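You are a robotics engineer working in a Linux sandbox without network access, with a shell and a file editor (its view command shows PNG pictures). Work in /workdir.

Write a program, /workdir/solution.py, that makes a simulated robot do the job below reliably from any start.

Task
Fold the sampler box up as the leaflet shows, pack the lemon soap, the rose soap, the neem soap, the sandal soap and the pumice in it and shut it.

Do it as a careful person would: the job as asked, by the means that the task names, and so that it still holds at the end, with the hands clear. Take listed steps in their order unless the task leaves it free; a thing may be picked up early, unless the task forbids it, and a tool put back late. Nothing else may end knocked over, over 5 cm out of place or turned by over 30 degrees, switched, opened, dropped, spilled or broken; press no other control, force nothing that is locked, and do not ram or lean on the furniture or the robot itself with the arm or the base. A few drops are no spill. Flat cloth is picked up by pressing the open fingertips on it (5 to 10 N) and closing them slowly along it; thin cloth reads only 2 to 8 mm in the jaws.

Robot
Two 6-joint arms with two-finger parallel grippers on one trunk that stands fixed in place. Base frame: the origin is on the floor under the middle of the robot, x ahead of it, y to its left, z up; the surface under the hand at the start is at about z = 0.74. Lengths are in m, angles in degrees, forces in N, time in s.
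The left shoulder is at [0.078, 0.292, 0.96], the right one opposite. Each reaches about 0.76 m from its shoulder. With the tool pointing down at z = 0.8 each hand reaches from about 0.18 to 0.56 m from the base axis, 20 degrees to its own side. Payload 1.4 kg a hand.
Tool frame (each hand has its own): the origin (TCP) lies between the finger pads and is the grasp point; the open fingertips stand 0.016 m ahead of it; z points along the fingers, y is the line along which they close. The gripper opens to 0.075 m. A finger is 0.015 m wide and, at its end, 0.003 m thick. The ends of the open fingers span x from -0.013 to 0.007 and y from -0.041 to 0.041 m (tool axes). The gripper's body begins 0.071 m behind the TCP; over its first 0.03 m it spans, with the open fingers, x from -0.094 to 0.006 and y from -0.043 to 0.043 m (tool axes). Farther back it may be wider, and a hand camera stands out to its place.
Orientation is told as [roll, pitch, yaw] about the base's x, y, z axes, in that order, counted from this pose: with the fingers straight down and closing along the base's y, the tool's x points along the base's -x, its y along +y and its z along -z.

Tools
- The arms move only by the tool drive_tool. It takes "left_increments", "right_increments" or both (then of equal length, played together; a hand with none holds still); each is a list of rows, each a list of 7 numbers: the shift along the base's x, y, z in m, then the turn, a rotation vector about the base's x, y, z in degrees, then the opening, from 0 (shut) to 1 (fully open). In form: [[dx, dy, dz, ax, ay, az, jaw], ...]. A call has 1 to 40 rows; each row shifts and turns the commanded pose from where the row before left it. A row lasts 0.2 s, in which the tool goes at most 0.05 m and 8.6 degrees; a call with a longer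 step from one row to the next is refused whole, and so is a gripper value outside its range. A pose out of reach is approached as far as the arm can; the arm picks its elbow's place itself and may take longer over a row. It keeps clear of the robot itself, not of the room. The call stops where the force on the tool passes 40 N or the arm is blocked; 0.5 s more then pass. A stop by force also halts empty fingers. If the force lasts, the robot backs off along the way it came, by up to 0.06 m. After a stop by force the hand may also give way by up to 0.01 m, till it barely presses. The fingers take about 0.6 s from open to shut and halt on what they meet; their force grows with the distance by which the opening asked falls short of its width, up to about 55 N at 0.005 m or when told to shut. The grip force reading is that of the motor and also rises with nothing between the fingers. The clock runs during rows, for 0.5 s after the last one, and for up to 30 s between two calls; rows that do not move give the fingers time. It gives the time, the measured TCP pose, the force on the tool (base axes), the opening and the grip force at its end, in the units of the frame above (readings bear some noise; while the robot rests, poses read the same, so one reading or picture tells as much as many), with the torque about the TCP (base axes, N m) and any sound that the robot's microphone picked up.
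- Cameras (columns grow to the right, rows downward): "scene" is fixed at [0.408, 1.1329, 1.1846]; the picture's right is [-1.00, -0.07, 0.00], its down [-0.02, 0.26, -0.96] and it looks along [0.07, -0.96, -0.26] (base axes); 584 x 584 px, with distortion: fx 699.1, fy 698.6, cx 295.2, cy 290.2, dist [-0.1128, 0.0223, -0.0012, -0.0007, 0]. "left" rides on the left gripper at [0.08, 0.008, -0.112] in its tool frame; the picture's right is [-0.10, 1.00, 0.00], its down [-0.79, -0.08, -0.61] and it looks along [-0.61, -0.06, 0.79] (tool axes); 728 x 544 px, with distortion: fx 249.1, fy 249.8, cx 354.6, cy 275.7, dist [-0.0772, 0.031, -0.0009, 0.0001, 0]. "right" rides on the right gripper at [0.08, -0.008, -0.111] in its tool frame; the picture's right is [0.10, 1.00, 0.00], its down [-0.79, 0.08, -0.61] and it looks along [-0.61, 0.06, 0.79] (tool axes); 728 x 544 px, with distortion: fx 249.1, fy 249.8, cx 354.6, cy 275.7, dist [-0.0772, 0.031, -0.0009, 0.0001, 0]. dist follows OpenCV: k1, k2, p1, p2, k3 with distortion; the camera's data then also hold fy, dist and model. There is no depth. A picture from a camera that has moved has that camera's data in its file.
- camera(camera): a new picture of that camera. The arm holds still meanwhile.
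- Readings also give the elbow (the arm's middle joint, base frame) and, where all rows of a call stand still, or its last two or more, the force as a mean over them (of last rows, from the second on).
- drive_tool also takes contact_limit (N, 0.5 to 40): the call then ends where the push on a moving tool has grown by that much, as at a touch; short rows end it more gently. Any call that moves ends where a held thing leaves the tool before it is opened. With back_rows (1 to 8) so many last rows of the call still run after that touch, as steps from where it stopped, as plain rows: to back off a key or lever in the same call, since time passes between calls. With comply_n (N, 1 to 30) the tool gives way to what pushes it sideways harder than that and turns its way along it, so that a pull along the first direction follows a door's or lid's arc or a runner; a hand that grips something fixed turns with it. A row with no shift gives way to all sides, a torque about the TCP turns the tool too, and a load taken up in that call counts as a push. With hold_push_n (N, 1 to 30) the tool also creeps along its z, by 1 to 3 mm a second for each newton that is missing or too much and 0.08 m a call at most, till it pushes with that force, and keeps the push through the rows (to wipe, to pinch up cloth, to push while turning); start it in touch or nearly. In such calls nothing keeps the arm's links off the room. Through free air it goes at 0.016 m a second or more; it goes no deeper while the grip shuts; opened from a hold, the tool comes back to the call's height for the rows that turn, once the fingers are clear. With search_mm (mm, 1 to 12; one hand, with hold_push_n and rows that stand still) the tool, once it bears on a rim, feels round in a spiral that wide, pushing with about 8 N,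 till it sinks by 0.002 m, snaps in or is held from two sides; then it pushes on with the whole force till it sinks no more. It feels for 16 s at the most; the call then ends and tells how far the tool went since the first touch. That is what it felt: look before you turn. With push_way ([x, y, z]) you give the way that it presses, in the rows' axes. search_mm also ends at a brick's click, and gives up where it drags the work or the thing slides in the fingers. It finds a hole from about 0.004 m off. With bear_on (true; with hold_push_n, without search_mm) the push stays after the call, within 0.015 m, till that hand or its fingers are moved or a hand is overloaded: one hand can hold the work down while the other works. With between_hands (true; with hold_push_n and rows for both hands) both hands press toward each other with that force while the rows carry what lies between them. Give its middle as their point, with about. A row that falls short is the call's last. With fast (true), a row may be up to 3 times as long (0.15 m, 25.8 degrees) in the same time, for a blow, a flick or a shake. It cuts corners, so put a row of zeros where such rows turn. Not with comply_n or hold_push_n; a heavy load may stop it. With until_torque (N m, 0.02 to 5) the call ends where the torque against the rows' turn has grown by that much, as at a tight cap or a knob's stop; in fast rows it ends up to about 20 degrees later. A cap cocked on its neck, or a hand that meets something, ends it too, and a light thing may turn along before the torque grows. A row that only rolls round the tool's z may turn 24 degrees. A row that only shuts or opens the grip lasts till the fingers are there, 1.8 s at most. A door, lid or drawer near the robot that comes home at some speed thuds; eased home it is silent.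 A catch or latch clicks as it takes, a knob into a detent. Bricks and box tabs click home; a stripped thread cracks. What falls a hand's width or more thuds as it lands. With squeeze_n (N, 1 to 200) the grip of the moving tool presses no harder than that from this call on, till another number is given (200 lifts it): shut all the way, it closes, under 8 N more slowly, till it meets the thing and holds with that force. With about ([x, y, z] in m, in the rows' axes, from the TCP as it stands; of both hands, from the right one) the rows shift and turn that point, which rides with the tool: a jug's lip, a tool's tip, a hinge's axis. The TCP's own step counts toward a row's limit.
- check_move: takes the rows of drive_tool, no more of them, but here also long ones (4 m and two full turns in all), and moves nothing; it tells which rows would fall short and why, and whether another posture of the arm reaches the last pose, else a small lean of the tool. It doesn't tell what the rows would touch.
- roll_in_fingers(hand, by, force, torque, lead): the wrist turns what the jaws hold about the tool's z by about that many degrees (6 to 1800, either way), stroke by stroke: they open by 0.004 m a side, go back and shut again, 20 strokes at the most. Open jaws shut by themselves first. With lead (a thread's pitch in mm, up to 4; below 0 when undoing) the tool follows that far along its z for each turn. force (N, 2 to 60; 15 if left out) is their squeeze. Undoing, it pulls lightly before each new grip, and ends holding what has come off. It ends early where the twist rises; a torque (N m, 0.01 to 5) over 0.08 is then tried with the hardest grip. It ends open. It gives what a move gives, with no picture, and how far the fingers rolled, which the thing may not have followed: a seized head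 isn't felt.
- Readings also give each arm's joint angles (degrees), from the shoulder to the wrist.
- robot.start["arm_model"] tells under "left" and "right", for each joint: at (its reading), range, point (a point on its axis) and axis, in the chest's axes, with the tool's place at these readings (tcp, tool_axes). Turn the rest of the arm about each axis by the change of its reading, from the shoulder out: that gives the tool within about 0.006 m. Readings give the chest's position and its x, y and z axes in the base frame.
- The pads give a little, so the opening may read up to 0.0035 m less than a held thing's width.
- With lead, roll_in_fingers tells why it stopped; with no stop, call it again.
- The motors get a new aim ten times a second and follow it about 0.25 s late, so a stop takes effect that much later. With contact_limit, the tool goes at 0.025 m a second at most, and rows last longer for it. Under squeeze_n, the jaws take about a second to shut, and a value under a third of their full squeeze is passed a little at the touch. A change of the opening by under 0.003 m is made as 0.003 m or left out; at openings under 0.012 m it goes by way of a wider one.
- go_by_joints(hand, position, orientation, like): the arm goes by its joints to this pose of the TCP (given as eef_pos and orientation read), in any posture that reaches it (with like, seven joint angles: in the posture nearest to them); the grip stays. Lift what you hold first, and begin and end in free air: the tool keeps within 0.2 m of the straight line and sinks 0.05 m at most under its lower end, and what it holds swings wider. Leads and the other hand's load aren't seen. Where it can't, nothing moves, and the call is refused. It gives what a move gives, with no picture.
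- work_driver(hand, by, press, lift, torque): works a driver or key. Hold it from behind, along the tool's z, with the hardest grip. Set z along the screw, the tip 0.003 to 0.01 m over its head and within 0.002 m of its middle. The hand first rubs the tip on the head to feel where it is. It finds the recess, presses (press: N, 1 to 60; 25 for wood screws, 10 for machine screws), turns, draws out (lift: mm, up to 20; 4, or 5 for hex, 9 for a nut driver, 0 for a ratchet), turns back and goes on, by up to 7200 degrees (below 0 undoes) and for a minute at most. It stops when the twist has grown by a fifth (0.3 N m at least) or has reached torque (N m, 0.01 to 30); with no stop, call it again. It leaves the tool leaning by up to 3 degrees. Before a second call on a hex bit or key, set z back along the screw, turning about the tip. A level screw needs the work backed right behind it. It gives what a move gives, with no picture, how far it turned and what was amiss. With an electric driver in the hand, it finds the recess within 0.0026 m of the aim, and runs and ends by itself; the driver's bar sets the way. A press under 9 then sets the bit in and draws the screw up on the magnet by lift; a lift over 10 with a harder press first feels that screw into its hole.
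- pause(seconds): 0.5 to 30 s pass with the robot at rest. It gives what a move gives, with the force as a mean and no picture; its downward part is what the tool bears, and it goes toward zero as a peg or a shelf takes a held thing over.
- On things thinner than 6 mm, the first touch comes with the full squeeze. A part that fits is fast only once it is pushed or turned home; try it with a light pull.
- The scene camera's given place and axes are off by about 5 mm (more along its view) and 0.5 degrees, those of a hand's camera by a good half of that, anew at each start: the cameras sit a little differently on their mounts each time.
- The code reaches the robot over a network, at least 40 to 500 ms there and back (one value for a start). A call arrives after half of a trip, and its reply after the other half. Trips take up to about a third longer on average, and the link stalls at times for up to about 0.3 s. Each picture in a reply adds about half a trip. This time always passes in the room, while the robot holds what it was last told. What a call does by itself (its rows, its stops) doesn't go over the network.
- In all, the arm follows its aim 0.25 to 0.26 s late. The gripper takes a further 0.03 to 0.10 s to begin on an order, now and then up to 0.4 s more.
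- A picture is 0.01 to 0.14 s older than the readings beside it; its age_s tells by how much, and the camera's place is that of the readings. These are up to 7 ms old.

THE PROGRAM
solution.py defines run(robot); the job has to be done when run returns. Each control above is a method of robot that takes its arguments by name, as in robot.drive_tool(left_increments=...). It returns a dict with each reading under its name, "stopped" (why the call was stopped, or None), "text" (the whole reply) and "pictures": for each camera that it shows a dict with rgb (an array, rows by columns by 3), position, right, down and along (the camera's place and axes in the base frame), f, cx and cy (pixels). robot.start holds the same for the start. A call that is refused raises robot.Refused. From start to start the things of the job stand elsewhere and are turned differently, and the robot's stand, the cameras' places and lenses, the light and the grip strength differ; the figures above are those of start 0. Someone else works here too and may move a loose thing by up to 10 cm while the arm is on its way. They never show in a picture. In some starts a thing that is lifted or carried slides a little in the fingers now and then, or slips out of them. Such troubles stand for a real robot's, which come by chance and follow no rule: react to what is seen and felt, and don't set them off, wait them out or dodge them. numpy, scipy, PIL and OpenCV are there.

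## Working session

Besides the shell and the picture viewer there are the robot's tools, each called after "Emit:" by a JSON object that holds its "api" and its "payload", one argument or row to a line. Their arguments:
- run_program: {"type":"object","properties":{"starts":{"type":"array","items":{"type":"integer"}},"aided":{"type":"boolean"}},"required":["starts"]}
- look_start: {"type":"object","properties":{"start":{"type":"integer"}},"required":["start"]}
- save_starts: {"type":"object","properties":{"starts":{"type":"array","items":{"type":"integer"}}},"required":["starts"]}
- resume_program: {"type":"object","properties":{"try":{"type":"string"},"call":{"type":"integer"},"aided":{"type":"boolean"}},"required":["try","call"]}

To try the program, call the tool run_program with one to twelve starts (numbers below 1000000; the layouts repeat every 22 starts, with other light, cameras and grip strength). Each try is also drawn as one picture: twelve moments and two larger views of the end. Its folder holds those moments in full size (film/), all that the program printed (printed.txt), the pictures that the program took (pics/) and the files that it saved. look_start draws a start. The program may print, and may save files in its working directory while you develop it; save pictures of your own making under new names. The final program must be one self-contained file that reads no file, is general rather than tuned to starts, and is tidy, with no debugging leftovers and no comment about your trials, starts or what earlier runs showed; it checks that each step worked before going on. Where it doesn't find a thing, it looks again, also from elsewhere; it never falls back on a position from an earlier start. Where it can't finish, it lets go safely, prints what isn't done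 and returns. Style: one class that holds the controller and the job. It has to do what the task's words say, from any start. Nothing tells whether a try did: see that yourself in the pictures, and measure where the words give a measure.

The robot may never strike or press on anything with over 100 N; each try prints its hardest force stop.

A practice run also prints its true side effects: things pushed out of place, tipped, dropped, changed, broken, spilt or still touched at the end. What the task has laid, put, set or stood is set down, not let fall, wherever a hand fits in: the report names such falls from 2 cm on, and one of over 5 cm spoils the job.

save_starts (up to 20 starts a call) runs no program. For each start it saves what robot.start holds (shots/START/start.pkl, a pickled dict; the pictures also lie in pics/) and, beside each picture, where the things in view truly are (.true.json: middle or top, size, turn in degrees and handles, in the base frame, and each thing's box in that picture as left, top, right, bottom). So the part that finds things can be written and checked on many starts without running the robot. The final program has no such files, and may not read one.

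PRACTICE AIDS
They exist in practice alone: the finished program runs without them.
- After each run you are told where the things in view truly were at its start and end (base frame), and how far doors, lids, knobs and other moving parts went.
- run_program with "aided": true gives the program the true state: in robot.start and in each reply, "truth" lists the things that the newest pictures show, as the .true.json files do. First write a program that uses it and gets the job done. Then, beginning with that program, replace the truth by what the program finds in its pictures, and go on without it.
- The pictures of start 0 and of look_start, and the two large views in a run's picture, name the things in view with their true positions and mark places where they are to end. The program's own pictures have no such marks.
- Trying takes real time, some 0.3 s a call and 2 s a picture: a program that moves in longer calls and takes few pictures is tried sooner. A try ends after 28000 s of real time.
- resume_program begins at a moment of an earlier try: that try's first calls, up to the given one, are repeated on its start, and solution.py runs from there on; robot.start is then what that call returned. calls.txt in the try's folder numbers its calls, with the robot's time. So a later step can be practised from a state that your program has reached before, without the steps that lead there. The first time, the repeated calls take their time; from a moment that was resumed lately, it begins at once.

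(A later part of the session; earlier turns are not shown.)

```bash
cd /workdir; cat dev/flat.py dev/tips.py dev/cal.py; cat dev/mk.sh; for n in 8 12 13 14 15 16 17 18 19 22 34 35; do echo "--- e$n"; cat dev/e$n.py; done
```

```text
from scipy.optimize import least_squares
# half outline (mm), front to back, v>0
HALF = np.array([[-166,0],[-166,28],[-169,29],[-169,62],[-166,63],[-166,76.5],[-120.2,79.3],[-113.6,79.3],[-113.6,83],[-62,83],[-62,85.5],[-119.5,85.5],[-119.5,119],[-100,129],[-61,129],[-61,130.5],[61,130.5],[61,128],[97.5,128],[117,118],[117,85.5],[62,85.5],[62,82],[114,82],[114,77],[119,77],[122,87],[129,96],[139,104],[151,111],[164,117.3],[210,117.3],[225,77],[232.9,77],[232.9,71.5],[273,60],[273,0]],float)
def outline(H): return np.vstack([H[1:-1], (H[1:-1]*[1,-1])[::-1]])/1000
def chroma(rgb):
    f=cv2.GaussianBlur(rgb.astype(np.float32),(0,0),0.6)
    return (f[...,0]-f[...,2])/(f.sum(2)+30), f.mean(2)
def campose(pic,x):
    q=dict(pic); R=Rot.from_rotvec(x[3:]).as_matrix()
    for k in ('right','down','along'): q[k]=R@np.array(pic[k])
    q['position']=np.array(pic['position'])+x[:3]; return q
def samples(H,step=0.003):
    O=outline(H); out=[]
    for i in range(len(O)):
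        a,b=O[i],O[(i+1)%len(O)]; L=np.linalg.norm(b-a)
        if L<0.008: continue
        t=(b-a)/L; n=np.array([-t[1],t[0]])
        for s in np.linspace(0.002,L-0.002,max(2,int(L/step))):
            p=a+t*s
            if 0.080<abs(p[1])<0.0865 and abs(p[0])<0.1165 and abs(t[0])>0.9: continue
            out.append([*p,*t,*n,i])
    return np.array(out)
def measure(pic,C,I,S,Rb,pb,rng):
    P=np.c_[S[:,:2],np.zeros(len(S))]@Rb.T+pb; T=np.c_[S[:,2:4],np.zeros(len(S))]@Rb.T; N=np.c_[S[:,4:6],np.zeros(len(S))]@Rb.T
    face=((pic['position']-P)*N).sum(1)>0
    P[:,2]=np.where(face,0.740,0.743)
    d=P-pic['position']; ok=(d@pic['along'])/np.linalg.norm(d,axis=1)>0.45
    uv=proj(pic,P); t=proj(pic,P+T*1e-4)-uv; t/=np.linalg.norm(t,axis=1)[:,None]; n=np.c_[-t[:,1],t[:,0]]
    n*=np.sign(((proj(pic,P+N*1e-4)-uv)*n).sum(1))[:,None]
    s=np.arange(-rng-3,rng+3.01,0.5); X=(uv[:,None]+s[None,:,None]*n[:,None]).astype(np.float32)
    c=cv2.remap(C,X[...,0],X[...,1],cv2.INTER_LINEAR,borderValue=np.nan); i=cv2.remap(I,X[...,0],X[...,1],cv2.INTER_LINEAR,borderValue=np.nan)
    g=c[:,:-4]-c[:,4:]; g=np.nan_to_num(g); g[:,:4]=0; g[:,-4:]=0; k=g.argmax(1); r=np.arange(len(S))
    w=np.clip(g-0.5*g.max(1)[:,None],0,None)*(abs(np.arange(g.shape[1])[None]-k[:,None])<=4); off=(w*s[2:-2]).sum(1)/(w.sum(1)+1e-9)
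    ok&=(g[r,k]>0.04)&(i[r,np.clip(k+8,0,len(s)-1)]>60)&np.isfinite(c).all(1)
    return P[ok],n[ok],(uv+off[:,None]*n)[ok],ok,face
def fitcam(pic,rgb,H,Rb,pb,x=None):
    C,I=chroma(rgb); S=samples(H); x=np.zeros(6) if x is None else x
    for rng in (30,20,12,7,4,3):
        P,n,m,ok,face=measure(campose(pic,x),C,I,S,Rb,pb,rng)
        f=lambda x: np.r_[((proj(campose(pic,x),P)-m)*n).sum(1),x[:3]/0.02,x[3:]/0.1]
        res=least_squares(f,x,loss='cauchy',f_scale=max(0.5,rng/8),x_scale=[1e-3]*3+[5e-3]*3); x=res.x
    return x,res.fun[:-6],S[ok],face[ok],P,n,m
def find_tips(pic, rgb, p, R, w):
    """pixel places of the two near fingertip corners"""
    g = cv2.GaussianBlur(rgb.astype(np.float32).mean(2), (0, 0), 0.5); out = []
    for s in (1, -1):
        c = proj(pic, p + R @ [0.004, s * (w / 2 + 0.001), 0.016])[0]; x0, y0 = int(c[0]) - 22, int(c[1]) - 20
        sub = cv2.resize(g[y0:y0 + 50, x0:x0 + 44], None, fx=4, fy=4, interpolation=cv2.INTER_CUBIC)
        lo = np.percentile(sub[-30:], 10); hi = np.median(sub[:30])
        m = (sub < lo + 0.5 * (min(hi, np.percentile(sub[:120], 40)) - lo)).astype(np.uint8)
        n, lab = cv2.connectedComponents(m); k = np.bincount(lab[-1][m[-1] > 0], minlength=1).argmax()
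        ys, xs = np.nonzero(lab == k); top = ys.min()
        if k == 0 or top < 8 or hi - lo < 30 or np.ptp(xs[ys < top + 12]) > 34: return None
        out.append([x0 + (xs[ys < top + 8].mean() + 0.5) / 4 - 0.5, y0 + (top + 0.0) / 4 - 0.5])
    return np.array(out)
def tip_place(pic, uv, R, w):
    d = pixray(pic, uv); t = np.linalg.lstsq(np.c_[d[0], -d[1]], R[:, 1] * (w + 0.0035), rcond=None)[0]
    return np.array(pic['position']) + (d[0] * t[0] + d[1] * t[1]) / 2
def cal_basis(h, q):
    p, R, (sh, el, wr, w5), (R1, R2, R3, R4, R5) = fk(h, q, True); b = np.array([0.06, 0.3 * SG[h], 0.92]); I = np.eye(3)
    tw = lambda a, o: np.r_[np.cross(a, p - o) * 17.453, a]; lin = lambda a: np.r_[a, 0, 0, 0]
    J = [tw(a, o) for a, o in zip([I[2], R1[:, 1], R1[:, 1], R1[:, 1], R4[:, 0], R[:, 2]], [b, sh, el, wr, w5, w5])]
    return np.array([j * s for j, s in zip(J, [1.5, 1.5, 1.5, 4, 4, 4])] + [lin(a) * 8 for a in I] + [lin(a) * 1 for a in R.T] + [tw(a, p) * 0.4 for a in R.T] + [tw(a, b) * 0.7 for a in I[:2]]).T
class Cal:
    S = np.diag([2, 2, 1.5, 0.25, 0.25, 0.25]) ** 2
    def __init__(self, h): self.h = h; self.Q = []; self.Y = []; self.mount = np.zeros(3)
    def add(self, read, pic, x):
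        h = self.h; p, R = np.array(read[h + '_eef_pos']), rpy2R(read[h + '_orientation'])
        dR = Rot.from_rotvec(x[3:]).as_matrix(); pt = pic['position'] + x[:3] + dR @ (p + R @ self.mount - pic['position'])
        self.Q.append(ik(h, p, R)[0]); self.Y.append(np.r_[(pt - p) * 1000, np.degrees(x[3:])])
    def solve(self):
        Q = np.array(self.Q); self.A = np.vstack([cal_basis(self.h, q) for q in Q])
        K = self.A @ self.A.T + np.kron(np.exp(-0.5 * ((Q[:, None] - Q[None]) ** 2).sum(2) / 25 ** 2), self.S) + np.diag(np.tile([0.8, 0.8, 0.6, 0.2, 0.2, 0.15], len(Q)) ** 2)
        self.al = np.linalg.solve(K, np.ravel(self.Y)); self.th = self.A.T @ self.al
    def err(self, p, R):
        q = ik(self.h, p, R)[0]
        return cal_basis(self.h, q) @ self.th + self.S @ (np.exp(-0.5 * ((np.array(self.Q) - q) ** 2).sum(1) / 25 ** 2) @ self.al.reshape(-1, 6))
    def true(self, p, R):
        e = self.err(p, R); return p + e[:3] / 1000, Rot.from_rotvec(e[3:], degrees=True).as_matrix() @ R
    def read(self, pt, Rt):
        p, R = pt, Rt
        for _ in range(3):
            e = self.err(p, R); p, R = pt - e[:3] / 1000, Rot.from_rotvec(-e[3:], degrees=True).as_matrix() @ Rt
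        return p, R
def load_cal(d):
    C = {h: Cal(h) for h in HANDS}; M = pickle.load(open(d + '/M.pkl', 'rb'))
    for h in HANDS:
        T = []
        for l, x, *_ in M:
            if l['cam'] != h: continue
            im = cv2.imread(f"{d}/c{l['n']:03d}_{h}.jpg"); p, R = np.array(l['read'][h + '_eef_pos']), rpy2R(l['read'][h + '_orientation']); w = l['read'][h + '_gripper_width']
            uv = find_tips(l['pic'], im, p, R, w)
            if uv is not None: T.append(R.T @ (tip_place(l['pic'], uv, R, w) - p))
        C[h].mount = np.median(T, 0) - [0.0056, 0, 0.0155]
        for l, x, *_ in M:
            if l['cam'] == h: C[h].add(l['read'], l['pic'], x)
        C[h].solve()
    return C
TIPC = np.array([-0.002, 0, 0.016])
def ori(yaw=0, tilt=0, toward=0):
    """fingers down, turned by yaw; then the body leans by tilt toward the heading 'toward'"""
    return Rz(toward) @ Ry(tilt) @ Rz(-toward) @ Rz(yaw) @ R0
class Exp(Dev):
    def __init__(self, robot, resume=None, cal='/workdir/runs/008_start20'):
        super().__init__(robot); import sys; sys.stdout = open('log.txt', 'w', buffering=1)
        f = cal + '/cal.pkl'
        if not os.path.exists(f): pickle.dump({h: c.__dict__ for h, c in load_cal(cal).items()}, open(f, 'wb'))
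        self.C = {h: Cal(h) for h in HANDS}
        for h, d in pickle.load(open(f, 'rb')).items(): self.C[h].__dict__ = d
        self.states = {}
        if resume:
            import glob
            st = pickle.load(open(glob.glob(f'/workdir/runs/{resume[0]:03d}_*')[0] + '/states.pkl', 'rb')); self.n = resume[1]
            self.states = {k: v for k, v in st.items() if k <= self.n}
            self.cmd, self.jaw, self.truth, self.r = pickle.loads(st[self.n])
        self.frame()
    def save(self):
        self.states[self.n] = pickle.dumps((self.cmd, self.jaw, self.truth, {k: v for k, v in self.r.items() if k != 'pictures'})); pickle.dump(self.states, open('states.pkl', 'wb'))
    def drive(self, *a, **k):
        r = super().drive(*a, **k); self.save(); return r
    def cam(self, *a, **k):
        r = super().cam(*a, **k); self.save(); return r
    def pause(self, t):
        self.r = self.robot.pause(seconds=t); self.n += 1; self.note(self.r); self.save(); print(f'#{self.n} pause {t}', self.angles())
    def frame(self):
        b = self.truth['sampler box']; self.pb = np.array(b['centre'][:2] + [0.74]); self.Rb = Rz(b['yaw'] + 90)
    def wp(self, h, tip, R, jaw=None, off=TIPC, f=None):
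        """tip (mm, box frame, z from the table)"""
        Rw = self.Rb @ R; p, Rr = self.C[h].read(self.pb + self.Rb @ np.array(tip) / 1000 - Rw @ off, Rw)
        q, m = ik(h, p, Rr)
        if f is not None and m > -10:
            p, Rr = fk(h, q + np.degrees(jac(h, q, off)[:3].T @ (self.Rb @ np.array(f, float)) / KQ)); m = ik(h, p, Rr)[1]
        if m < 2: print('   REACH', h, tip, np.round(ik(h, p, Rr)[0]))
        return p, Rr, jaw
    def tip(self, h, off=TIPC):
        p, R = self.C[h].true(*self.pose(h)); return np.round(self.Rb.T @ (p + R @ off - self.pb) * 1000, 1)
    def mv(self, paths, say=True, **k):
        r = self.drive({h: [self.wp(h, *w) for w in ws] for h, ws in paths.items()}, quiet=True, **k)
        if "out of reach" in r["text"] and not getattr(self, "lax", 0): print(self.n, r["text"][r["text"].index("out of reach") - 12:][:200], self.angles()); raise StopIteration
        extra = [l for l in r['text'].split('\n') if not l.startswith(('left_', 'right_', 'chest', 'clock', 'left joints', 'right joints', 'truth', 'stop'))]
        if say or r['stopped']: print(f'#{self.n}', *[f"{h[0]} {','.join('%.0f' % a for a in ws[-1][0])} at {','.join('%.1f' % a for a in self.tip(h, *ws[-1][3:4]))} F{','.join('%.0f' % a for a in self.Rb.T @ r[h + '_wrist_force'])}" for h, ws in paths.items()], (r['stopped'] or '')[:70], ' | '.join(extra)[:200], self.angles())
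        return r
    def home(self, h, tip, R, jaw=None):
        b = self.wp(h, tip, R); qa, qb = ik(h, *self.cmd[h])[0], ik(h, *b[:2])[0]; n = int(max(1, np.abs(qb - qa).max() / 7))
        self.drive({h: [(*fk(h, qa + (qb - qa) * (i + 1) / n), jaw) for i in range(n)]}, quiet=True, step=0.045, turn=8.4)
cd /workdir; cat dev/base.py dev/kin.py dev/flat.py dev/tips.py dev/cal.py dev/geo.py dev/box.py dev/ops.py dev/lid.py dev/$1.py > solution.py
--- e8
def run(robot):
    D = Exp(robot); D.cam('scene'); rng = np.random.default_rng(1)
    D.home('left', [0, 330, 180], ori(0), 0)
    for L, c in [(ori(0), [0, 0]), (ori(50, 25, -60), [20, -20])]:
        D.home('right', c + [40], L, 0); D.mv({'right': [(c + [3], L)]})
        for i in range(12):
            d = rng.uniform([-14, -14, -22], [14, 14, -10]); w = Rot.from_rotvec(rng.normal(size=3) * 0.03).as_matrix()
            D.mv({'right': [(list(np.array(c + [3]) + d), w @ L)]}, step=0.008)
        D.mv({'right': [(c + [3], L), (c + [40], L)]})
--- e12
def run(robot):
    D = Ops(robot, (21, 81)); off = np.array([0.004, 0, 0.016]); L = side_ori(1)
    D.H = lambda: ([0, 45, 2], L, 0, off, None); D.unhold(1); D.park(-1); D.pinch(1, pitch=10); G = D.G
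    for a in (10, 20, 30, 40, 50, 60):
        D.mv({'left': [G(-a + 5, -64.5, (0, 0, -6)), G(-a, -64.5, (0, 0, -6))]}, step=0.006)
    D.pause(5); D.cam('scene')
    D.mv({'left': [G(-a, -64.5, (0, 0, -3)) for a in range(55, -1, -5)]}, step=0.008); D.mv({'left': [D.H()]}); D.cam('scene')
--- e13
import re
def run(robot):
    D = Ops(robot); out = []
    D.drive({'right': [([0.3, -0.45, 1.0], R0, 0)], 'left': [([0.35, 0.1, 0.95], R0, 0)]}, quiet=True)
    h = 'left'; p0, Rc = D.cmd[h]
    for y in (0.0, 0.15, 0.3):
      for name, R in (('def', R0), ('def-30', Ry(-30) @ R0), ('def-55', Ry(-55) @ R0), ('side', side_ori(1, 20)), ('side-30', side_ori(1, 20, -30)), ('roll', ori(0, 45, 90))):
        for z in (0.76, 0.80, 0.85):
            a = np.array([0.42, y, z]); w = Rot.from_matrix(R @ Rc.T).as_rotvec(degrees=True)
            rows = [[*(np.array([0.42, y, 0.95]) - p0), *w, 0], [0, 0, z - 0.95, 0, 0, 0, 0]] + [[-0.007, 0, 0, 0, 0, 0, 0]] * 38
            r = robot.check_move(left_increments=[[float(x) for x in q] for q in rows])
            m = re.search(r'row (\d+): ([^;]*); short by ([\d.]+)', r['text'])
            if not out: print(r['text'], [k for k in r])
            if m:
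                k = int(m[1]); p = a - [0.007 * (k - 2), 0, 0]; out.append((p, R, m[2], float(m[3])))
                P = arm_parts(h, p, R, 0); 
                low = {n: v[v[:, 2] < 0.93] for n, v in P.items()}; n = min((n for n in low if len(low[n])), key=lambda n: low[n][:, 0].min())
                print(y, name, z, k, round(p[0], 3), m[2][-22:], m[3], n, low[n][low[n][:, 0].argmin()])
            else: print(y, name, z, r['text'][:100])
    pickle.dump(out, open('probe.pkl', 'wb'))
--- e14
def run(robot):
    D = Ops(robot, (21, 81)); off = np.array([0.004, 0, 0.016]); L = side_ori(1)
    D.H = lambda: ([0, 45, 2], L, 0, off, None); D.unhold(1); D.park(-1); D.pinch(1, u=-10, pitch=10); G = D.G
    D.mv({'left': [G(d=(50, 0, 1))]}, step=0.01)
    D.mv({'left': [G(-a, -64.5, (0, 0, -6), d=(50, 0, 0)) for a in range(5, 61, 5)]}, step=0.008)
    D.pause(5)
    D.mv({'left': [G(-a, -64.5, (0, 0, -3), d=(50, 0, 0)) for a in range(55, -1, -5)] + [G(f=(0, 0, -15), d=(50, 0, 0))]}, step=0.008)
    D.front(-1, D.ang('front wall'))
--- e15
def run(robot):
    D = Ops(robot, (20, 34)); s = 1; h = 'left'; off = np.array([-0.002, -s * 0.0025, 0.016])
    W = lambda d, z, R, fi=0, fz=0: ([0, s * d, z], R, 0, off, [0, -s * fi, fz])
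    def E(a, R, fi, fz, r=49, dz=0):
        c, n = cs(a); return W(81.5 + r * c + 1.5 * n, 1.5 + r * n - 1.5 * c + dz, R, fi, fz)
    T = lambda t: ori(0, t, 90 * s); F = lambda a, f=4: E(a, T(20), f * cs(a)[1], f * cs(a)[0], 38)
    D.mv({h: [W(110, 70, T(10)), F(60, 0)]}, False)
    D.mv({h: [F(a) for a in (80, 100, 112, 124, 136)]}, step=0.006)
    for a in (142, 148, 154, 160, 166): D.mv({h: [F(a, 8)]}, step=0.003)
    D.pause(8); D.cam('scene')
    D.mv({h: [F(a, 0) for a in (150, 135, 120, 100, 80, 60)] + [W(110, 70, T(10))]}, step=0.015); D.pause(2)
--- e16
def run(robot):
    D = Ops(robot); D.park(-1); D.hold(1, 0, 25); D.wall(-1); D.unhold(1); D.park(1); D.park(-1); D.hold(-1, 0, -25); D.wall(1); D.unhold(-1); D.park(1)
    D.hold(-1, 0, -45); D.ear(1, -1); D.ear(1, 1); D.park(1); D.unhold(-1); D.park(-1); D.hold(1, 0, 45); D.ear(-1, -1); D.ear(-1, 1); D.park(-1); D.unhold(1); D.cam('scene')
    D.pinch(1, u=-10, pitch=10); G = D.G
    D.mv({'left': [G(d=(50, 0, 1))]}, step=0.01)
    D.mv({'left': [G(-a, -64.5, (0, 0, -6), d=(50, 0, 0)) for a in range(5, 61, 5)]}, step=0.008)
    D.pause(5)
    D.mv({'left': [G(-a, -64.5, (0, 0, -3), d=(50, 0, 0)) for a in range(55, -1, -5)] + [G(f=(0, 0, -15), d=(50, 0, 0))]}, step=0.008)
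    D.front(-1, D.ang('front wall'))
--- e17
def run(robot):
    D = Ops(robot, (27, 85))
    D.front(-1, D.ang('front wall'))
--- e18
def run(robot):
    D = Ops(robot, (30, 46)); off = np.array([0.004, 0, 0.016]); D.H = lambda: ([0, -45, 2], side_ori(-1), 0, off, None)
    D.ear(1, 1); D.park(1); D.unhold(-1); D.park(-1); D.hold(1, 0, 45); D.ear(-1, -1); D.ear(-1, 1); D.park(-1); D.unhold(1); D.cam('scene')
    D.pinch(1, u=5, pitch=5, a=90); G = D.G
    D.mv({'left': [G(d=(55, 0, 1))]}, step=0.01)
    D.mv({'left': [G(-a, -64.5, (0, 0, -6), d=(55 + a * 0.6, 0, 0)) for a in range(5, 56, 5)]}, step=0.008)
    D.pause(5)
    D.mv({'left': [G(-a, -64.5, (0, 0, -3), d=(55 + a * 0.6, 0, 0)) for a in range(50, -1, -5)] + [G(f=(0, 0, -15), d=(55, 0, 0))]}, step=0.008)
    if D.truth['sampler box']['tilt'] < 5: D.front(-1, D.ang('front wall'))
--- e19
def run(robot):
    D = Ops(robot, (31, 97)); h = 'right'; s = -1; v = 42; off = np.array([0.003, 0, 0.016]); R = side_ori(s, 23)
    def say(): print('    w', D.r[h + '_gripper_width'], 'grip', D.r[h + '_grip_force'], [l for l in D.r['text'].split('\n') if 'sound' in l or 'click' in l or 'hear' in l])
    D.mv({h: [([-54, s * v, 20], R, 0.42, off), ([-54, s * v, 11], R, 0.42, off)]}, step=0.004); say()
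    for f in (15, 30, 200):
        D.mv({h: [([-58, s * v, 11], R, 0, off)]}, squeeze_n=f); say()
    D.pause(1); say()
    D.mv({h: [([-61.2, s * v, 11], R, 0.4, off), ([-61.2, s * v, 90], R, 0.4, off)]}); say(); D.cam(h)
--- e22
def run(robot):
    D = Ops(robot, (32, 101)); h = 'right'; s = -1; v = 42; off = np.array([0.003, 0, 0.016]); R = side_ori(s, 23)
    def say(): print('    w', D.r[h + '_gripper_width'], 'grip', D.r[h + '_grip_force'], D.sounds(), [D.truth[k]['now'] for k in ('front wall', 'wall top', 'inner wall')])
    W = lambda z, f=0, j=0: ([-60, s * v, z], R, j, off, [0, 0, -f])
    D.mv({h: [W(10, 15)]}, step=0.002); say()
    D.mv({h: [W(10, 15)]}, squeeze_n=20); say()
    D.mv({h: [W(9, 15)]}, squeeze_n=12); say()
    D.mv({h: [W(8, 12)]}, squeeze_n=8); say()
    D.mv({h: [W(7, 8)]}, squeeze_n=5); say()
    D.mv({h: [W(7, 0, 0.4), W(90, 0, 0.4)]}); say()
    D.letgo(1); D.park(1)
    D.home(h, [-20, -40, 45], ori(0, 0, 0) @ Rz(0), 1) if 0 else None
    D.home('right', [-30, -30, 75], side_ori(s, 10, 15), 1); D.cam(h)
--- e34
def run(robot):
    D = Lid(robot, (35, 107)); D.terse = 1; D.lax = 1; D.letgo(1); D.park(1); D.up(1)
    F = lidT(62, 28); D.wings(-1, F); D.wingoff(-1, F); D.press(-1, F); D.unfork(-1, F); D.flapgrip(-1, F)
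    D.towing(1, F); D.wings(1, F); D.wingoff(1, F); D.press(1, F); D.unfork(1, F); D.flapturn(-1); D.seenlid()
    if min(D.truth.get(n + ' lid wing', {'now': 90})['now'] for n in HANDS) < 84 and D.r['clock'] > 300: return
    D.home('right', [-40, -230, 150], R0, 0.7); D.home('left', [-40, 230, 150], R0, 0.7)
    D.pack('lemon soap', 'left', 0, 18, (25, 0)); D.pack('pumice', 'left', 0, 25, (25, 42)); D.home('left', [-40, 230, 150], R0, 0.7)
    D.pack('sandal soap', 'right', 0, 25, (25, -42)); D.pack('rose soap', 'right', 1, 10, (-27, -31)); D.home('right', [-40, -230, 150], R0, 0.7)
    D.wgo('left', np.array([0.52, 0.22, 0.88]), Ry(-20) @ R0, 70, True)
    D.pack('neem soap', 'left', 1, 24, (-27, 31)); D.cam('left'); D.home('left', [-40, 230, 150], R0, 0.7); D.seenlid()
    D.close(1)
--- e35
def run(robot):
    D = Lid(robot, (63, 223)); D.terse = 1; D.lax = 1; D.close(1)
```

```bash
cd /workdir; ls shots | head -30 | tr '\n' ' '; ls shots/0 shots/0/pics 2>/dev/null; ls runs | tr '\n' ' '; cat dev/sheet.py dev/dry.py dev/plan.py; python3 - <<'E'
import cv2, numpy as np, glob
ims=[]
for n in range(22):
    f=sorted(glob.glob(f'shots/{n}/pics/*scene.png'))
    if not f: print('none',n); continue
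    im=cv2.resize(cv2.imread(f[0]),(330,330),interpolation=cv2.INTER_AREA); cv2.putText(im,str(n),(5,20),0,0.7,(0,0,255),2); ims.append(im)
while len(ims)%6: ims.append(ims[0]*0)
cv2.imwrite('v/a.png',np.vstack([np.hstack(ims[i:i+6]) for i in range(0,len(ims),6)]))
E
```

```text
0 1 10 11 12 13 14 15 16 17 18 19 2 20 21 22 23 24 25 3 33 4 44 46 5 6 7 8 9 shots/0:
pics
start.pkl

shots/0/pics:
000_left.json
000_left.png
000_left.true.json
000_right.json
000_right.png
000_right.true.json
000_scene.json
000_scene.png
000_scene.true.json
002_start2 004_start5 005_start22 006_start22 007_start7 008_start20 009_start20 010_start20 011_start20 012_start20 013_start20 014_start20 015_start20 016_start20 017_start20 018_start20 019_start20 020_start20 021_start20 022_start20 023_start20 024_start20 025_start20 026_start20 027_start20 028_start20 029_start20 030_start20 031_start20 032_start20 033_start20 034_start20 035_start20 036_start20 037_start20 038_start20 039_start20 040_start20 041_start20 042_start20 043_start20 044_start20 045_start20 046_start20 047_start20 048_start20 049_start20 050_start20 051_start20 052_start20 053_start20 054_start20 055_start20 056_start20 057_start20 058_start20 059_start1 059_start2 059_start3 059_start4 059_start5 059_start6 059_start7 059_start8 060_start20 061_start20 062_start20 063_start20 064_start20 065_start20 066_start20 067_start20 068_start20 069_start20 070_start20 import sys,glob,cv2,numpy as np
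import os
if os.path.exists("/workdir/v/a.png"): os.remove("/workdir/v/a.png")
d=sorted(glob.glob('/workdir/runs/*'))[-1] if sys.argv[1]=='last' else glob.glob(f'/workdir/runs/{sys.argv[1]}_*')[0]
fs=sorted(glob.glob(d+'/c*.jpg'))
if len(sys.argv)>2: fs=[f for f in fs if int(f.split('/c')[-1][:3]) in map(int,sys.argv[2:])]
ims=[]
for f in fs:
    im=cv2.imread(f)
    if 'scene' in f: im=im[110:546]
    else: im=cv2.rotate(im,cv2.ROTATE_180)
    im=cv2.resize(im,(400,300),interpolation=cv2.INTER_AREA); cv2.putText(im,f.split('/')[-1][1:-4],(4,16),0,0.55,(0,255,255),1); ims.append(im)
c=3 if len(ims)>4 else 2
while len(ims)%c: ims.append(ims[0]*0)
cv2.imwrite('/workdir/v/a.png',np.vstack([np.hstack(ims[i:i+c]) for i in range(0,len(ims),c)]))
"""dry run of solution.py from a stored state: perfect arms, frozen truth"""
import sys, os, glob, pickle, runpy, numpy as np
from scipy.spatial.transform import Rotation as Rot
os.makedirs('/tmp/dry', exist_ok=True); os.chdir('/tmp/dry'); M = runpy.run_path('/workdir/solution.py')
st = pickle.loads(pickle.load(open(glob.glob(f'/workdir/runs/{int(sys.argv[1]):03d}_*')[0] + '/states.pkl', 'rb'))[int(sys.argv[2])])
class Fake:
    def __init__(s):
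        s.start = dict(st[3]); s.start['text'] = ''; s.start['stopped'] = None; s.w = {h: 10 for h in st[0]}; s.P = {h: list(v) for h, v in st[0].items()}
    def out(s):
        r = dict(s.start)
        for h, (p, R) in s.P.items(): r[h + '_eef_pos'] = p; r[h + '_orientation'] = M['R2rpy'](R)
        return r
    def drive_tool(s, **k):
        for h in s.P:
            for row in k.get(h + '_increments', []): s.P[h] = [s.P[h][0] + row[:3], Rot.from_rotvec(row[3:6], degrees=True).as_matrix() @ s.P[h][1]]; s.w[h] = row[6] * 75
        P = {h: M['arm_parts'](h, *s.P[h], s.w[h]) for h in s.P}; B = {'beam': M['cuboid']((-0.2, 0.155), (-0.5, 0.5), (0.772, 0.853))}
        for g in (M['gaps'](P['left'], P['right'], 0.012), M['gaps'](P['left'], B, 0.012), M['gaps'](P['right'], B, 0.012)):
            if g: print("REACH gap", g[0], {h: np.round(s.P[h][0], 3) for h in s.P})
        return s.out()
    def pause(s, seconds): return s.out()
    def camera(s, camera): return {'pictures': {camera: {'rgb': np.zeros((8, 8, 3), np.uint8)}}}
def _sl(self):
    self.pb[0] = 0.36; self.truth['sampler box']['centre'][0] = 0.36; k = getattr(self, 'k', 0); self.k = k + 1
    self.truth['back wall'] = {'now': 36}; self.truth['lid'] = {'now': 24}; self.truth['lid flap'] = {'now': 58}; return M['lidT'](48, 48)
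M['Lid'].seenlid = _sl
o = sys.stdout; M['run'](Fake()); sys.stdout.flush(); sys.stdout = o
print(''.join(l for l in open('log.txt') if 'REACH' in l) or 'reach ok')
exec(open('/workdir/dev/env.py').read()); exec(open('/workdir/dev/ops.py').read())
BEAM = {'beam': cuboid((-0.2, 0.155), (-0.5, 0.5), (0.772, 0.853))}
def world(box, tip, R, off=TIPC):
    Rb = Rz(box[2]); Rw = Rb @ R; return np.array([box[0], box[1], 0.74]) + Rb @ np.array(tip) / 1000 - Rw @ off, Rw
def check(box, L=None, Rr=None):
    out = []; P = {}
    for h, w in (('left', L), ('right', Rr)):
        if w is None: continue
        p, R = world(box, w[0], w[1], *w[3:4]); q, m = ik(h, p, R); P[h] = arm_parts(h, p, R, (w[2] or 0) * 75); g = gaps(P[h], BEAM, 0.06)
        out.append(f"{h[0]} m{m:.0f} beam{g[0][0] if g else 60:.0f} low{min(v[:, 2].min() for k, v in P[h].items() if 'finger' not in k) * 1000 - 740:.0f}")
    if len(P) == 2: g = gaps(P['left'], P['right'], 0.08); out.append(f'gap {g[0][0]:.0f} {g[0][1]}/{g[0][2]}' if g else 'gap 80')
    return ' '.join(out)
exec(open('/workdir/dev/box.py').read())
def touch(box, h, w, ang, lim=12, skip=()):
    p, R = world(box, w[0], w[1], *w[3:4]); P = arm_parts(h, p, R, (w[2] or 0) * 75)
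    B = {k: np.array([box[0], box[1], 0.74]) + v @ Rz(box[2]).T / 1000 for k, v in box_parts(ang).items()}
    return [(float(g), a, b) for g, a, b in gaps(P, B, lim / 1000) if not a.endswith(tuple(skip) or ('#',))]
```

View /workdir/v/a.png

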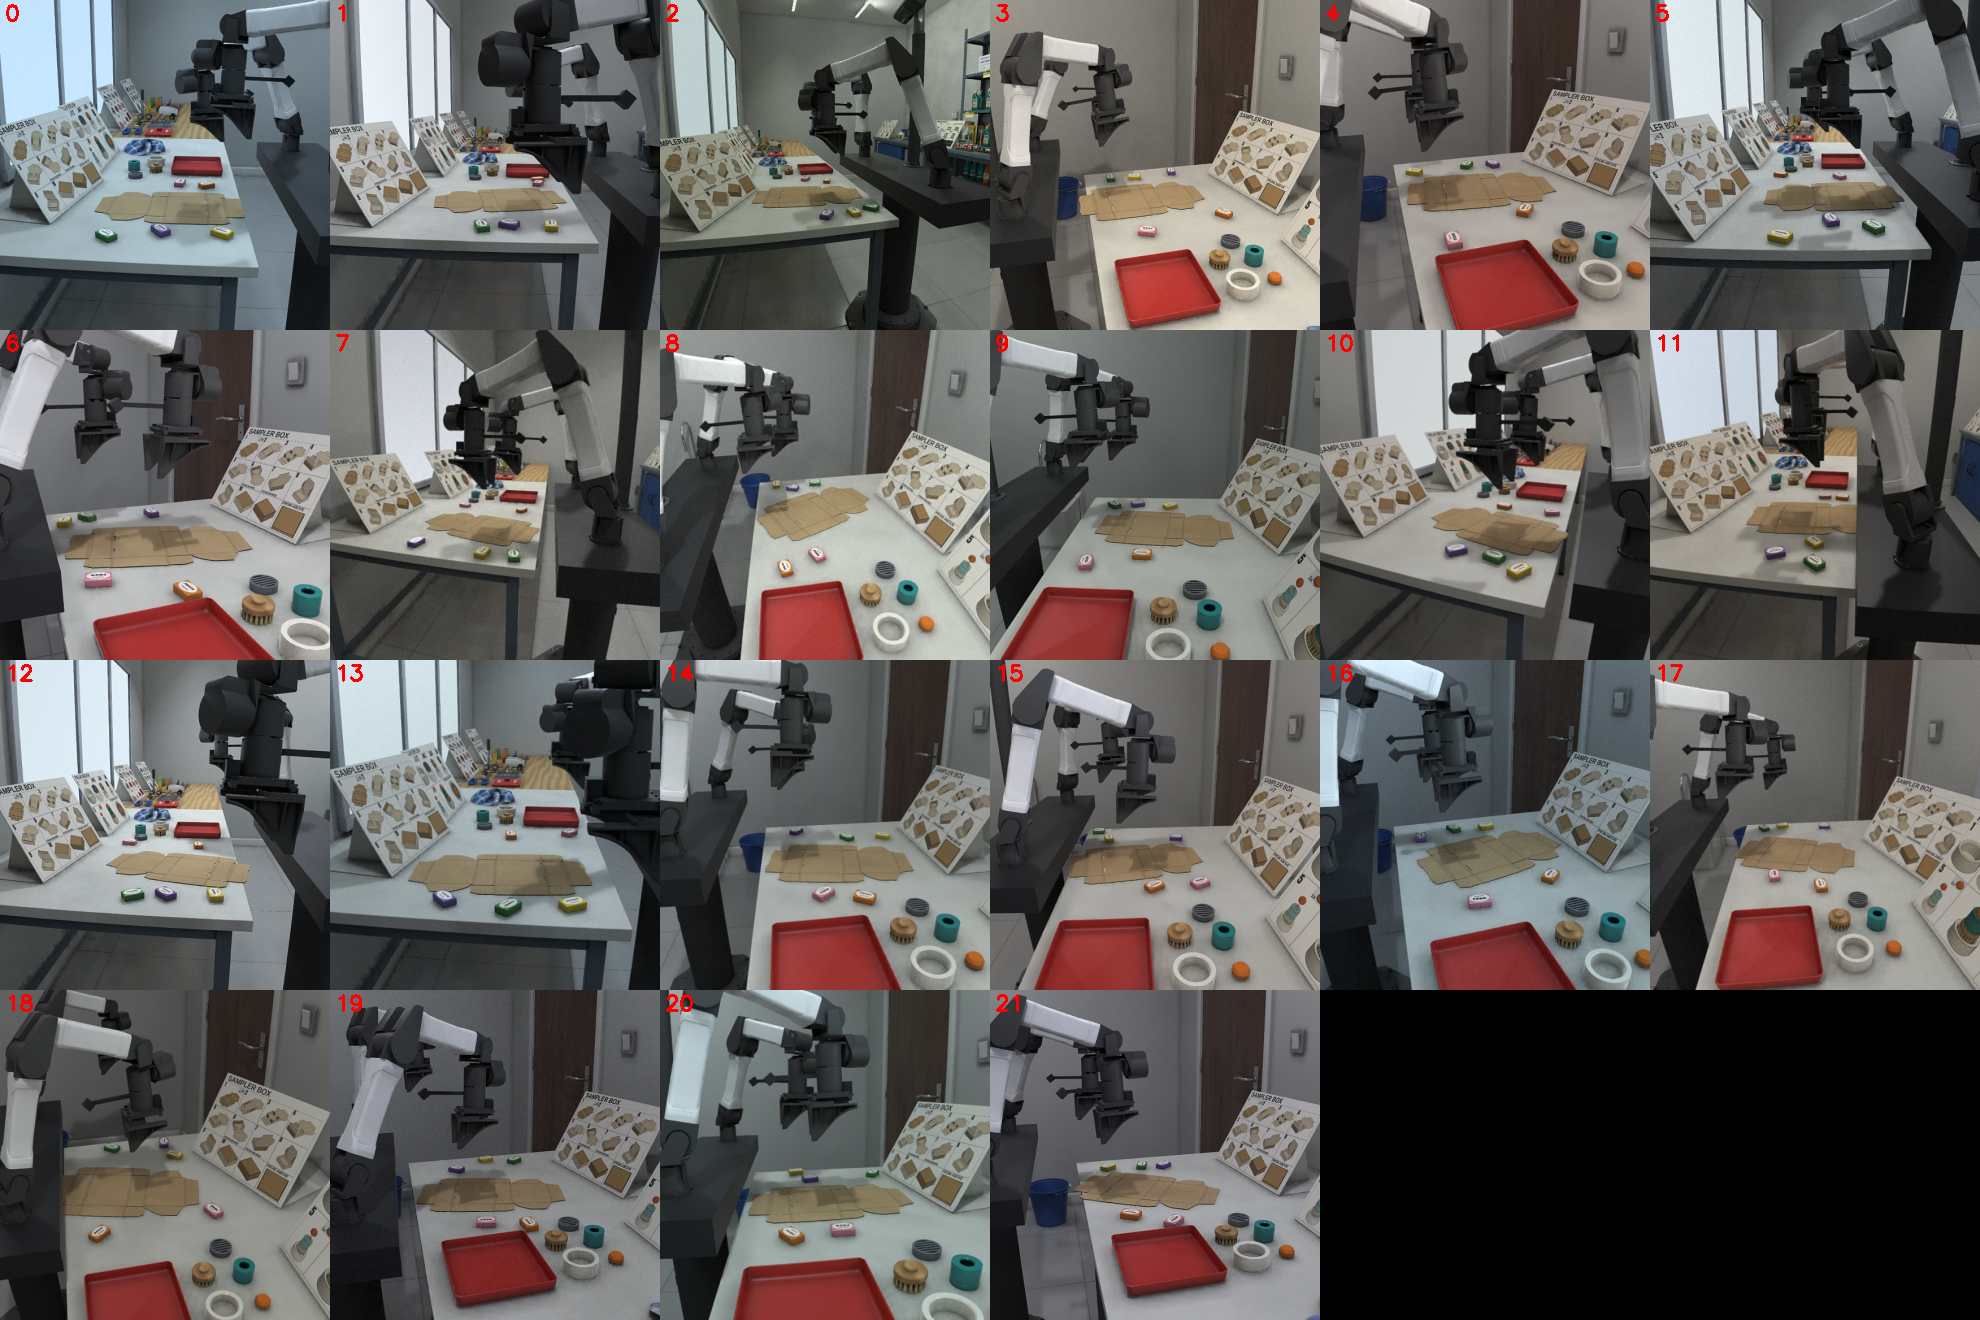

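```bash
cd /workdir; for d in runs/0*; do n=$(ls $d/c*_left.jpg $d/c*_right.jpg 2>/dev/null | wc -l); m=$(ls $d/c*_scene.jpg 2>/dev/null | wc -l); echo -n "$(basename $d | cut -c1-3):$n/$m "; done; echo; python3 - <<'E'
import cv2, numpy as np, glob
fs=[]
for r in ('008','025','032','035','039','061','063','070'):
    f=sorted(glob.glob(f'runs/{r}_*/c*_left.jpg')+glob.glob(f'runs/{r}_*/c*_right.jpg'))
    fs+= [f[len(f)//2]] if r not in ('070','008') else [f[1],f[-1]] if f else []
ims=[]
for f in fs[:9]:
    im=cv2.rotate(cv2.imread(f),cv2.ROTATE_180); im=cv2.resize(im,(600,448),interpolation=cv2.INTER_AREA); cv2.putText(im,f[5:8]+f.split('/')[-1],(5,20),0,0.7,(0,0,255),2); ims.append(im)
while len(ims)%3: ims.append(ims[0]*0)
cv2.imwrite('v/a.png',np.vstack([np.hstack(ims[i:i+3]) for i in range(0,len(ims),3)]))
E
```

```text
002:0/0 004:0/0 005:36/6 006:0/0 007:0/0 008:87/0 009:3/4 010:4/1 011:0/0 012:4/2 013:2/2 014:1/2 015:0/1 016:0/2 017:0/2 018:0/2 019:1/0 020:4/4 021:2/2 022:0/1 023:0/2 024:0/0 025:1/4 026:0/1 027:1/5 028:0/0 029:1/0 030:1/1 031:1/1 032:1/0 033:1/1 034:2/0 035:1/0 036:0/0 037:1/1 038:6/4 039:3/6 040:6/7 041:0/2 042:0/0 043:1/4 044:1/5 045:1/5 046:6/3 047:6/3 048:6/3 049:6/3 050:3/1 051:3/2 052:0/3 053:0/1 054:0/0 055:1/2 056:2/2 057:0/8 058:0/2 059:0/0 059:0/0 059:0/0 059:0/0 059:0/0 059:0/0 059:0/0 059:0/0 060:2/8 061:1/6 062:0/2 063:1/6 064:2/3 065:4/1 066:3/1 067:3/1 068:3/1 069:4/1 070:4/1 
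```

View /workdir/v/a.png

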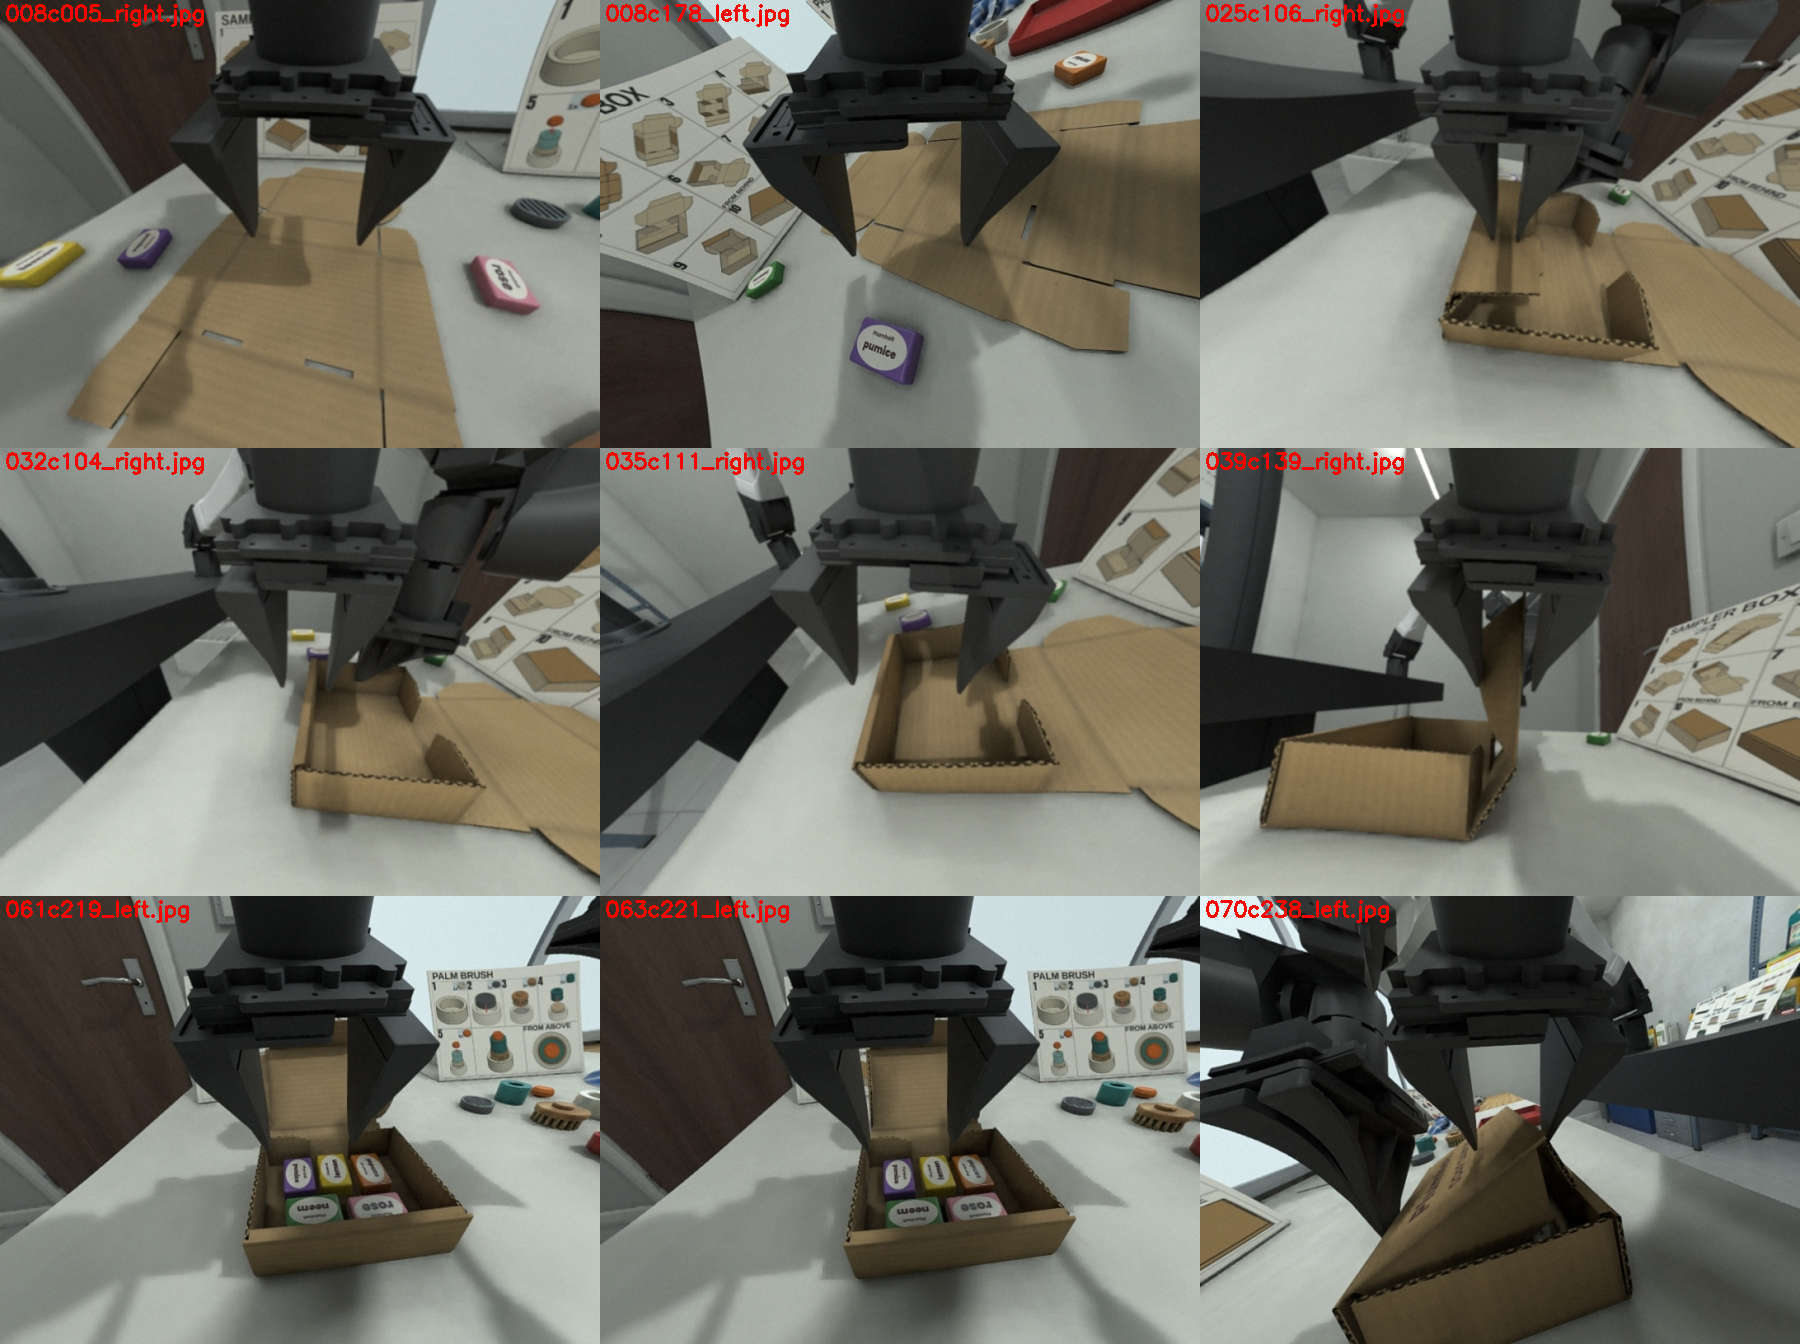

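```bash
cd /workdir; cat dev/env.py; ls runs/070_start20 runs/070_start20/pics runs/008_start20 | head -40; du -sh runs; grep -l "drag" dev/e*.py; grep -n "drag" dev/e*.py | cut -c1-200; df -h /workdir | tail -1
```

```text
import sys, glob
for f in ('base','kin','flat','tips','cal','geo'): exec(open(f'/workdir/dev/{f}.py').read())
def rundir(n): return sorted(glob.glob('/workdir/runs/*'))[-1] if n == 'last' else glob.glob(f'/workdir/runs/{int(n):03d}_*')[0]
def cal20():
    C = {h: Cal(h) for h in HANDS}
    for h, d in pickle.load(open('/workdir/runs/008_start20/cal.pkl', 'rb')).items(): C[h].__dict__ = d
    return C
runs/008_start20:
M.pkl
c003_right.jpg
c005_right.jpg
c007_right.jpg
c009_right.jpg
c011_right.jpg
c013_right.jpg
c015_right.jpg
c017_right.jpg
c019_right.jpg
c021_right.jpg
c023_right.jpg
c025_right.jpg
c027_right.jpg
c029_right.jpg
c032_right.jpg
c034_right.jpg
c036_right.jpg
c038_right.jpg
c040_right.jpg
c042_right.jpg
c044_right.jpg
c046_right.jpg
c048_right.jpg
c050_right.jpg
c052_right.jpg
c055_right.jpg
c057_right.jpg
c059_right.jpg
c061_right.jpg
c063_right.jpg
c065_right.jpg
c067_right.jpg
c069_right.jpg
c071_right.jpg
c073_right.jpg
c075_right.jpg
c077_right.jpg
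c079_right.jpg
561M	runs
/dev/vda        252G  2.1G   80G   3% /
```

```bash
cd /workdir; python3 - <<'E'
import pickle, json
L=pickle.load(open('dev/layouts.pkl','rb'))
print(type(L), list(L.keys())[:3] if isinstance(L,dict) else len(L))
x=L[12]
print(x if not isinstance(x,dict) else {k:v for k,v in list(x.items())[:30]})
l=pickle.load(open('runs/070_start20/log.pkl','rb'))
print(l[0]['pic']); print(l[0]['read'].keys())
for t in l[0]['truth'][:4]: print(t)
E
```

```text
<class 'dict'> [0, 1, 2]
{'sampler box': {'name': 'sampler box', 'centre': [0.403, -0.018, 0.741], 'size': [0.163, 0.129, 0.003], 'yaw': -102.0, 'tilt': 0, 'foot_top_z': [0.74, 0.743], 'box': [-26, 234, 142, 302]}, 'lemon soap': {'name': 'lemon soap', 'centre': [0.341, 0.193, 0.749], 'size': [0.052, 0.034, 0.018], 'yaw': 100.0, 'tilt': 0, 'foot_top_z': [0.74, 0.758], 'box': [146, 218, 193, 250]}, 'sampler box inside': {'name': 'sampler box inside', 'top': [0.405, -0.018, 0.743], 'size': [0.136, 0.092], 'yaw': -102.0}, 'rose soap': {'name': 'rose soap', 'centre': [0.663, -0.262, 0.749], 'size': [0.052, 0.034, 0.018], 'yaw': 171.0, 'tilt': 0, 'foot_top_z': [0.74, 0.758], 'box': [43, 354, 81, 372]}, 'neem soap': {'name': 'neem soap', 'centre': [0.545, 0.215, 0.749], 'size': [0.052, 0.034, 0.018], 'yaw': 34.0, 'tilt': 0, 'foot_top_z': [0.74, 0.758], 'box': [218, 307, 238, 324]}, 'sandal soap': {'name': 'sandal soap', 'centre': [0.393, -0.246, 0.749], 'size': [0.052, 0.034, 0.018], 'yaw': 97.0, 'tilt': 0, 'foot_top_z': [0.74, 0.758], 'box': [-171, 267, -60, 296]}, 'pumice': {'name': 'pumice', 'centre': [0.464, 0.2, 0.749], 'size': [0.052, 0.034, 0.018], 'yaw': -48.0, 'tilt': 0, 'foot_top_z': [0.74, 0.758], 'box': [194, 277, 225, 305]}, 'red tray': {'name': 'red tray', 'centre': [0.402, -0.48, 0.754], 'size':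 [0.21, 0.2, 0.028], 'yaw': -90.0, 'tilt': 0, 'foot_top_z': [0.74, 0.768], 'box': [-179, 306, -111, 345]}, 'bristle head': {'name': 'bristle head', 'centre': [0.565, -0.425, 0.758], 'size': [0.054, 0.054, 0.036], 'yaw': -90.0, 'tilt': 0, 'foot_top_z': [0.74, 0.776], 'box': [-146, 338, -48, 372]}, 'drip dish': {'name': 'drip dish', 'centre': [0.575, -0.53, 0.756], 'size': [0.076, 0.076, 0.033], 'yaw': -90.0, 'tilt': 0, 'foot_top_z': [0.74, 0.773], 'box': [-186, 346, -114, 388]}, 'sampler box right front ear': {'name': 'sampler box right front ear', 'centre': [0.293, -0.103, 0.741], 'handles': [[0.272, -0.094, 0.741]], 'moves': 'turns', 'axis': [0.2, 0.98, 0.0], 'pivot': [0.322, -0.11, 0.741], 'now': -0.0, 'shut_open': [90.0, 0.0], 'box': [-144, 185, -26, 236]}, 'sampler box left front ear': {'name': 'sampler box left front ear', 'centre': [0.336, 0.105, 0.741], 'handles': [[0.312, 0.1, 0.741]], 'moves': 'turns', 'axis': [0.2, 0.98, 0.0], 'pivot': [0.365, 0.099, 0.741], 'now': -0.0, 'shut_open': [90.0, 0.0], 'box': [90, 213, 141, 251]}, 'sampler box right side': {'name': 'sampler box right side', 'centre': [0.382, -0.121, 0.741], 'moves': 'turns', 'axis': [-0.98, 0.2, 0.0], 'pivot': [0.387, -0.097, 0.741], 'now': -0.0, 'shut_open': [90.0, 0.0], 'box': [-80, 230, 45, 295]}}
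{'position': array([0.3327, 0.0715, 0.8737]), 'right': array([ 0.9915, -0.123 ,  0.0432]), 'down': array([-0.0515, -0.0654,  0.9966]), 'along': array([-0.1197, -0.9902, -0.0712]), 'f': 249.1, 'cx': 354.6, 'cy': 275.7, 'fy': 249.8, 'dist': array([-0.0772,  0.031 , -0.0009,  0.0001,  0.    ]), 'model': 'radial', 'age_s': 0.026}
dict_keys(['stopped', 'clock', 'left_eef_pos', 'left_orientation', 'left_wrist_force', 'left_ft_torque', 'left_gripper_width', 'left_grip_force', 'left_joint angles', 'left_elbow', 'right_eef_pos', 'right_orientation', 'right_wrist_force', 'right_ft_torque', 'right_gripper_width', 'right_grip_force', 'right_joint angles', 'right_elbow', "right joints allow a turn about the tool's z of", 'chest position', 'chest axes'])
{'name': 'sampler box', 'centre': [0.352, -0.085, 0.741], 'size': [0.163, 0.129, 0.003], 'yaw': -90.0, 'tilt': 0, 'foot_top_z': [0.74, 0.743]}
{'name': 'lemon soap', 'centre': [0.381, -0.084, 0.752], 'size': [0.052, 0.034, 0.018], 'yaw': 0.0, 'tilt': 0, 'foot_top_z': [0.743, 0.761]}
{'name': 'sampler box inside', 'top': [0.354, -0.085, 0.743], 'size': [0.136, 0.092], 'yaw': -90.0}
{'name': 'rose soap', 'centre': [0.325, -0.112, 0.752], 'size': [0.052, 0.034, 0.018], 'yaw': 90.0, 'tilt': 0, 'foot_top_z': [0.743, 0.761]}
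```

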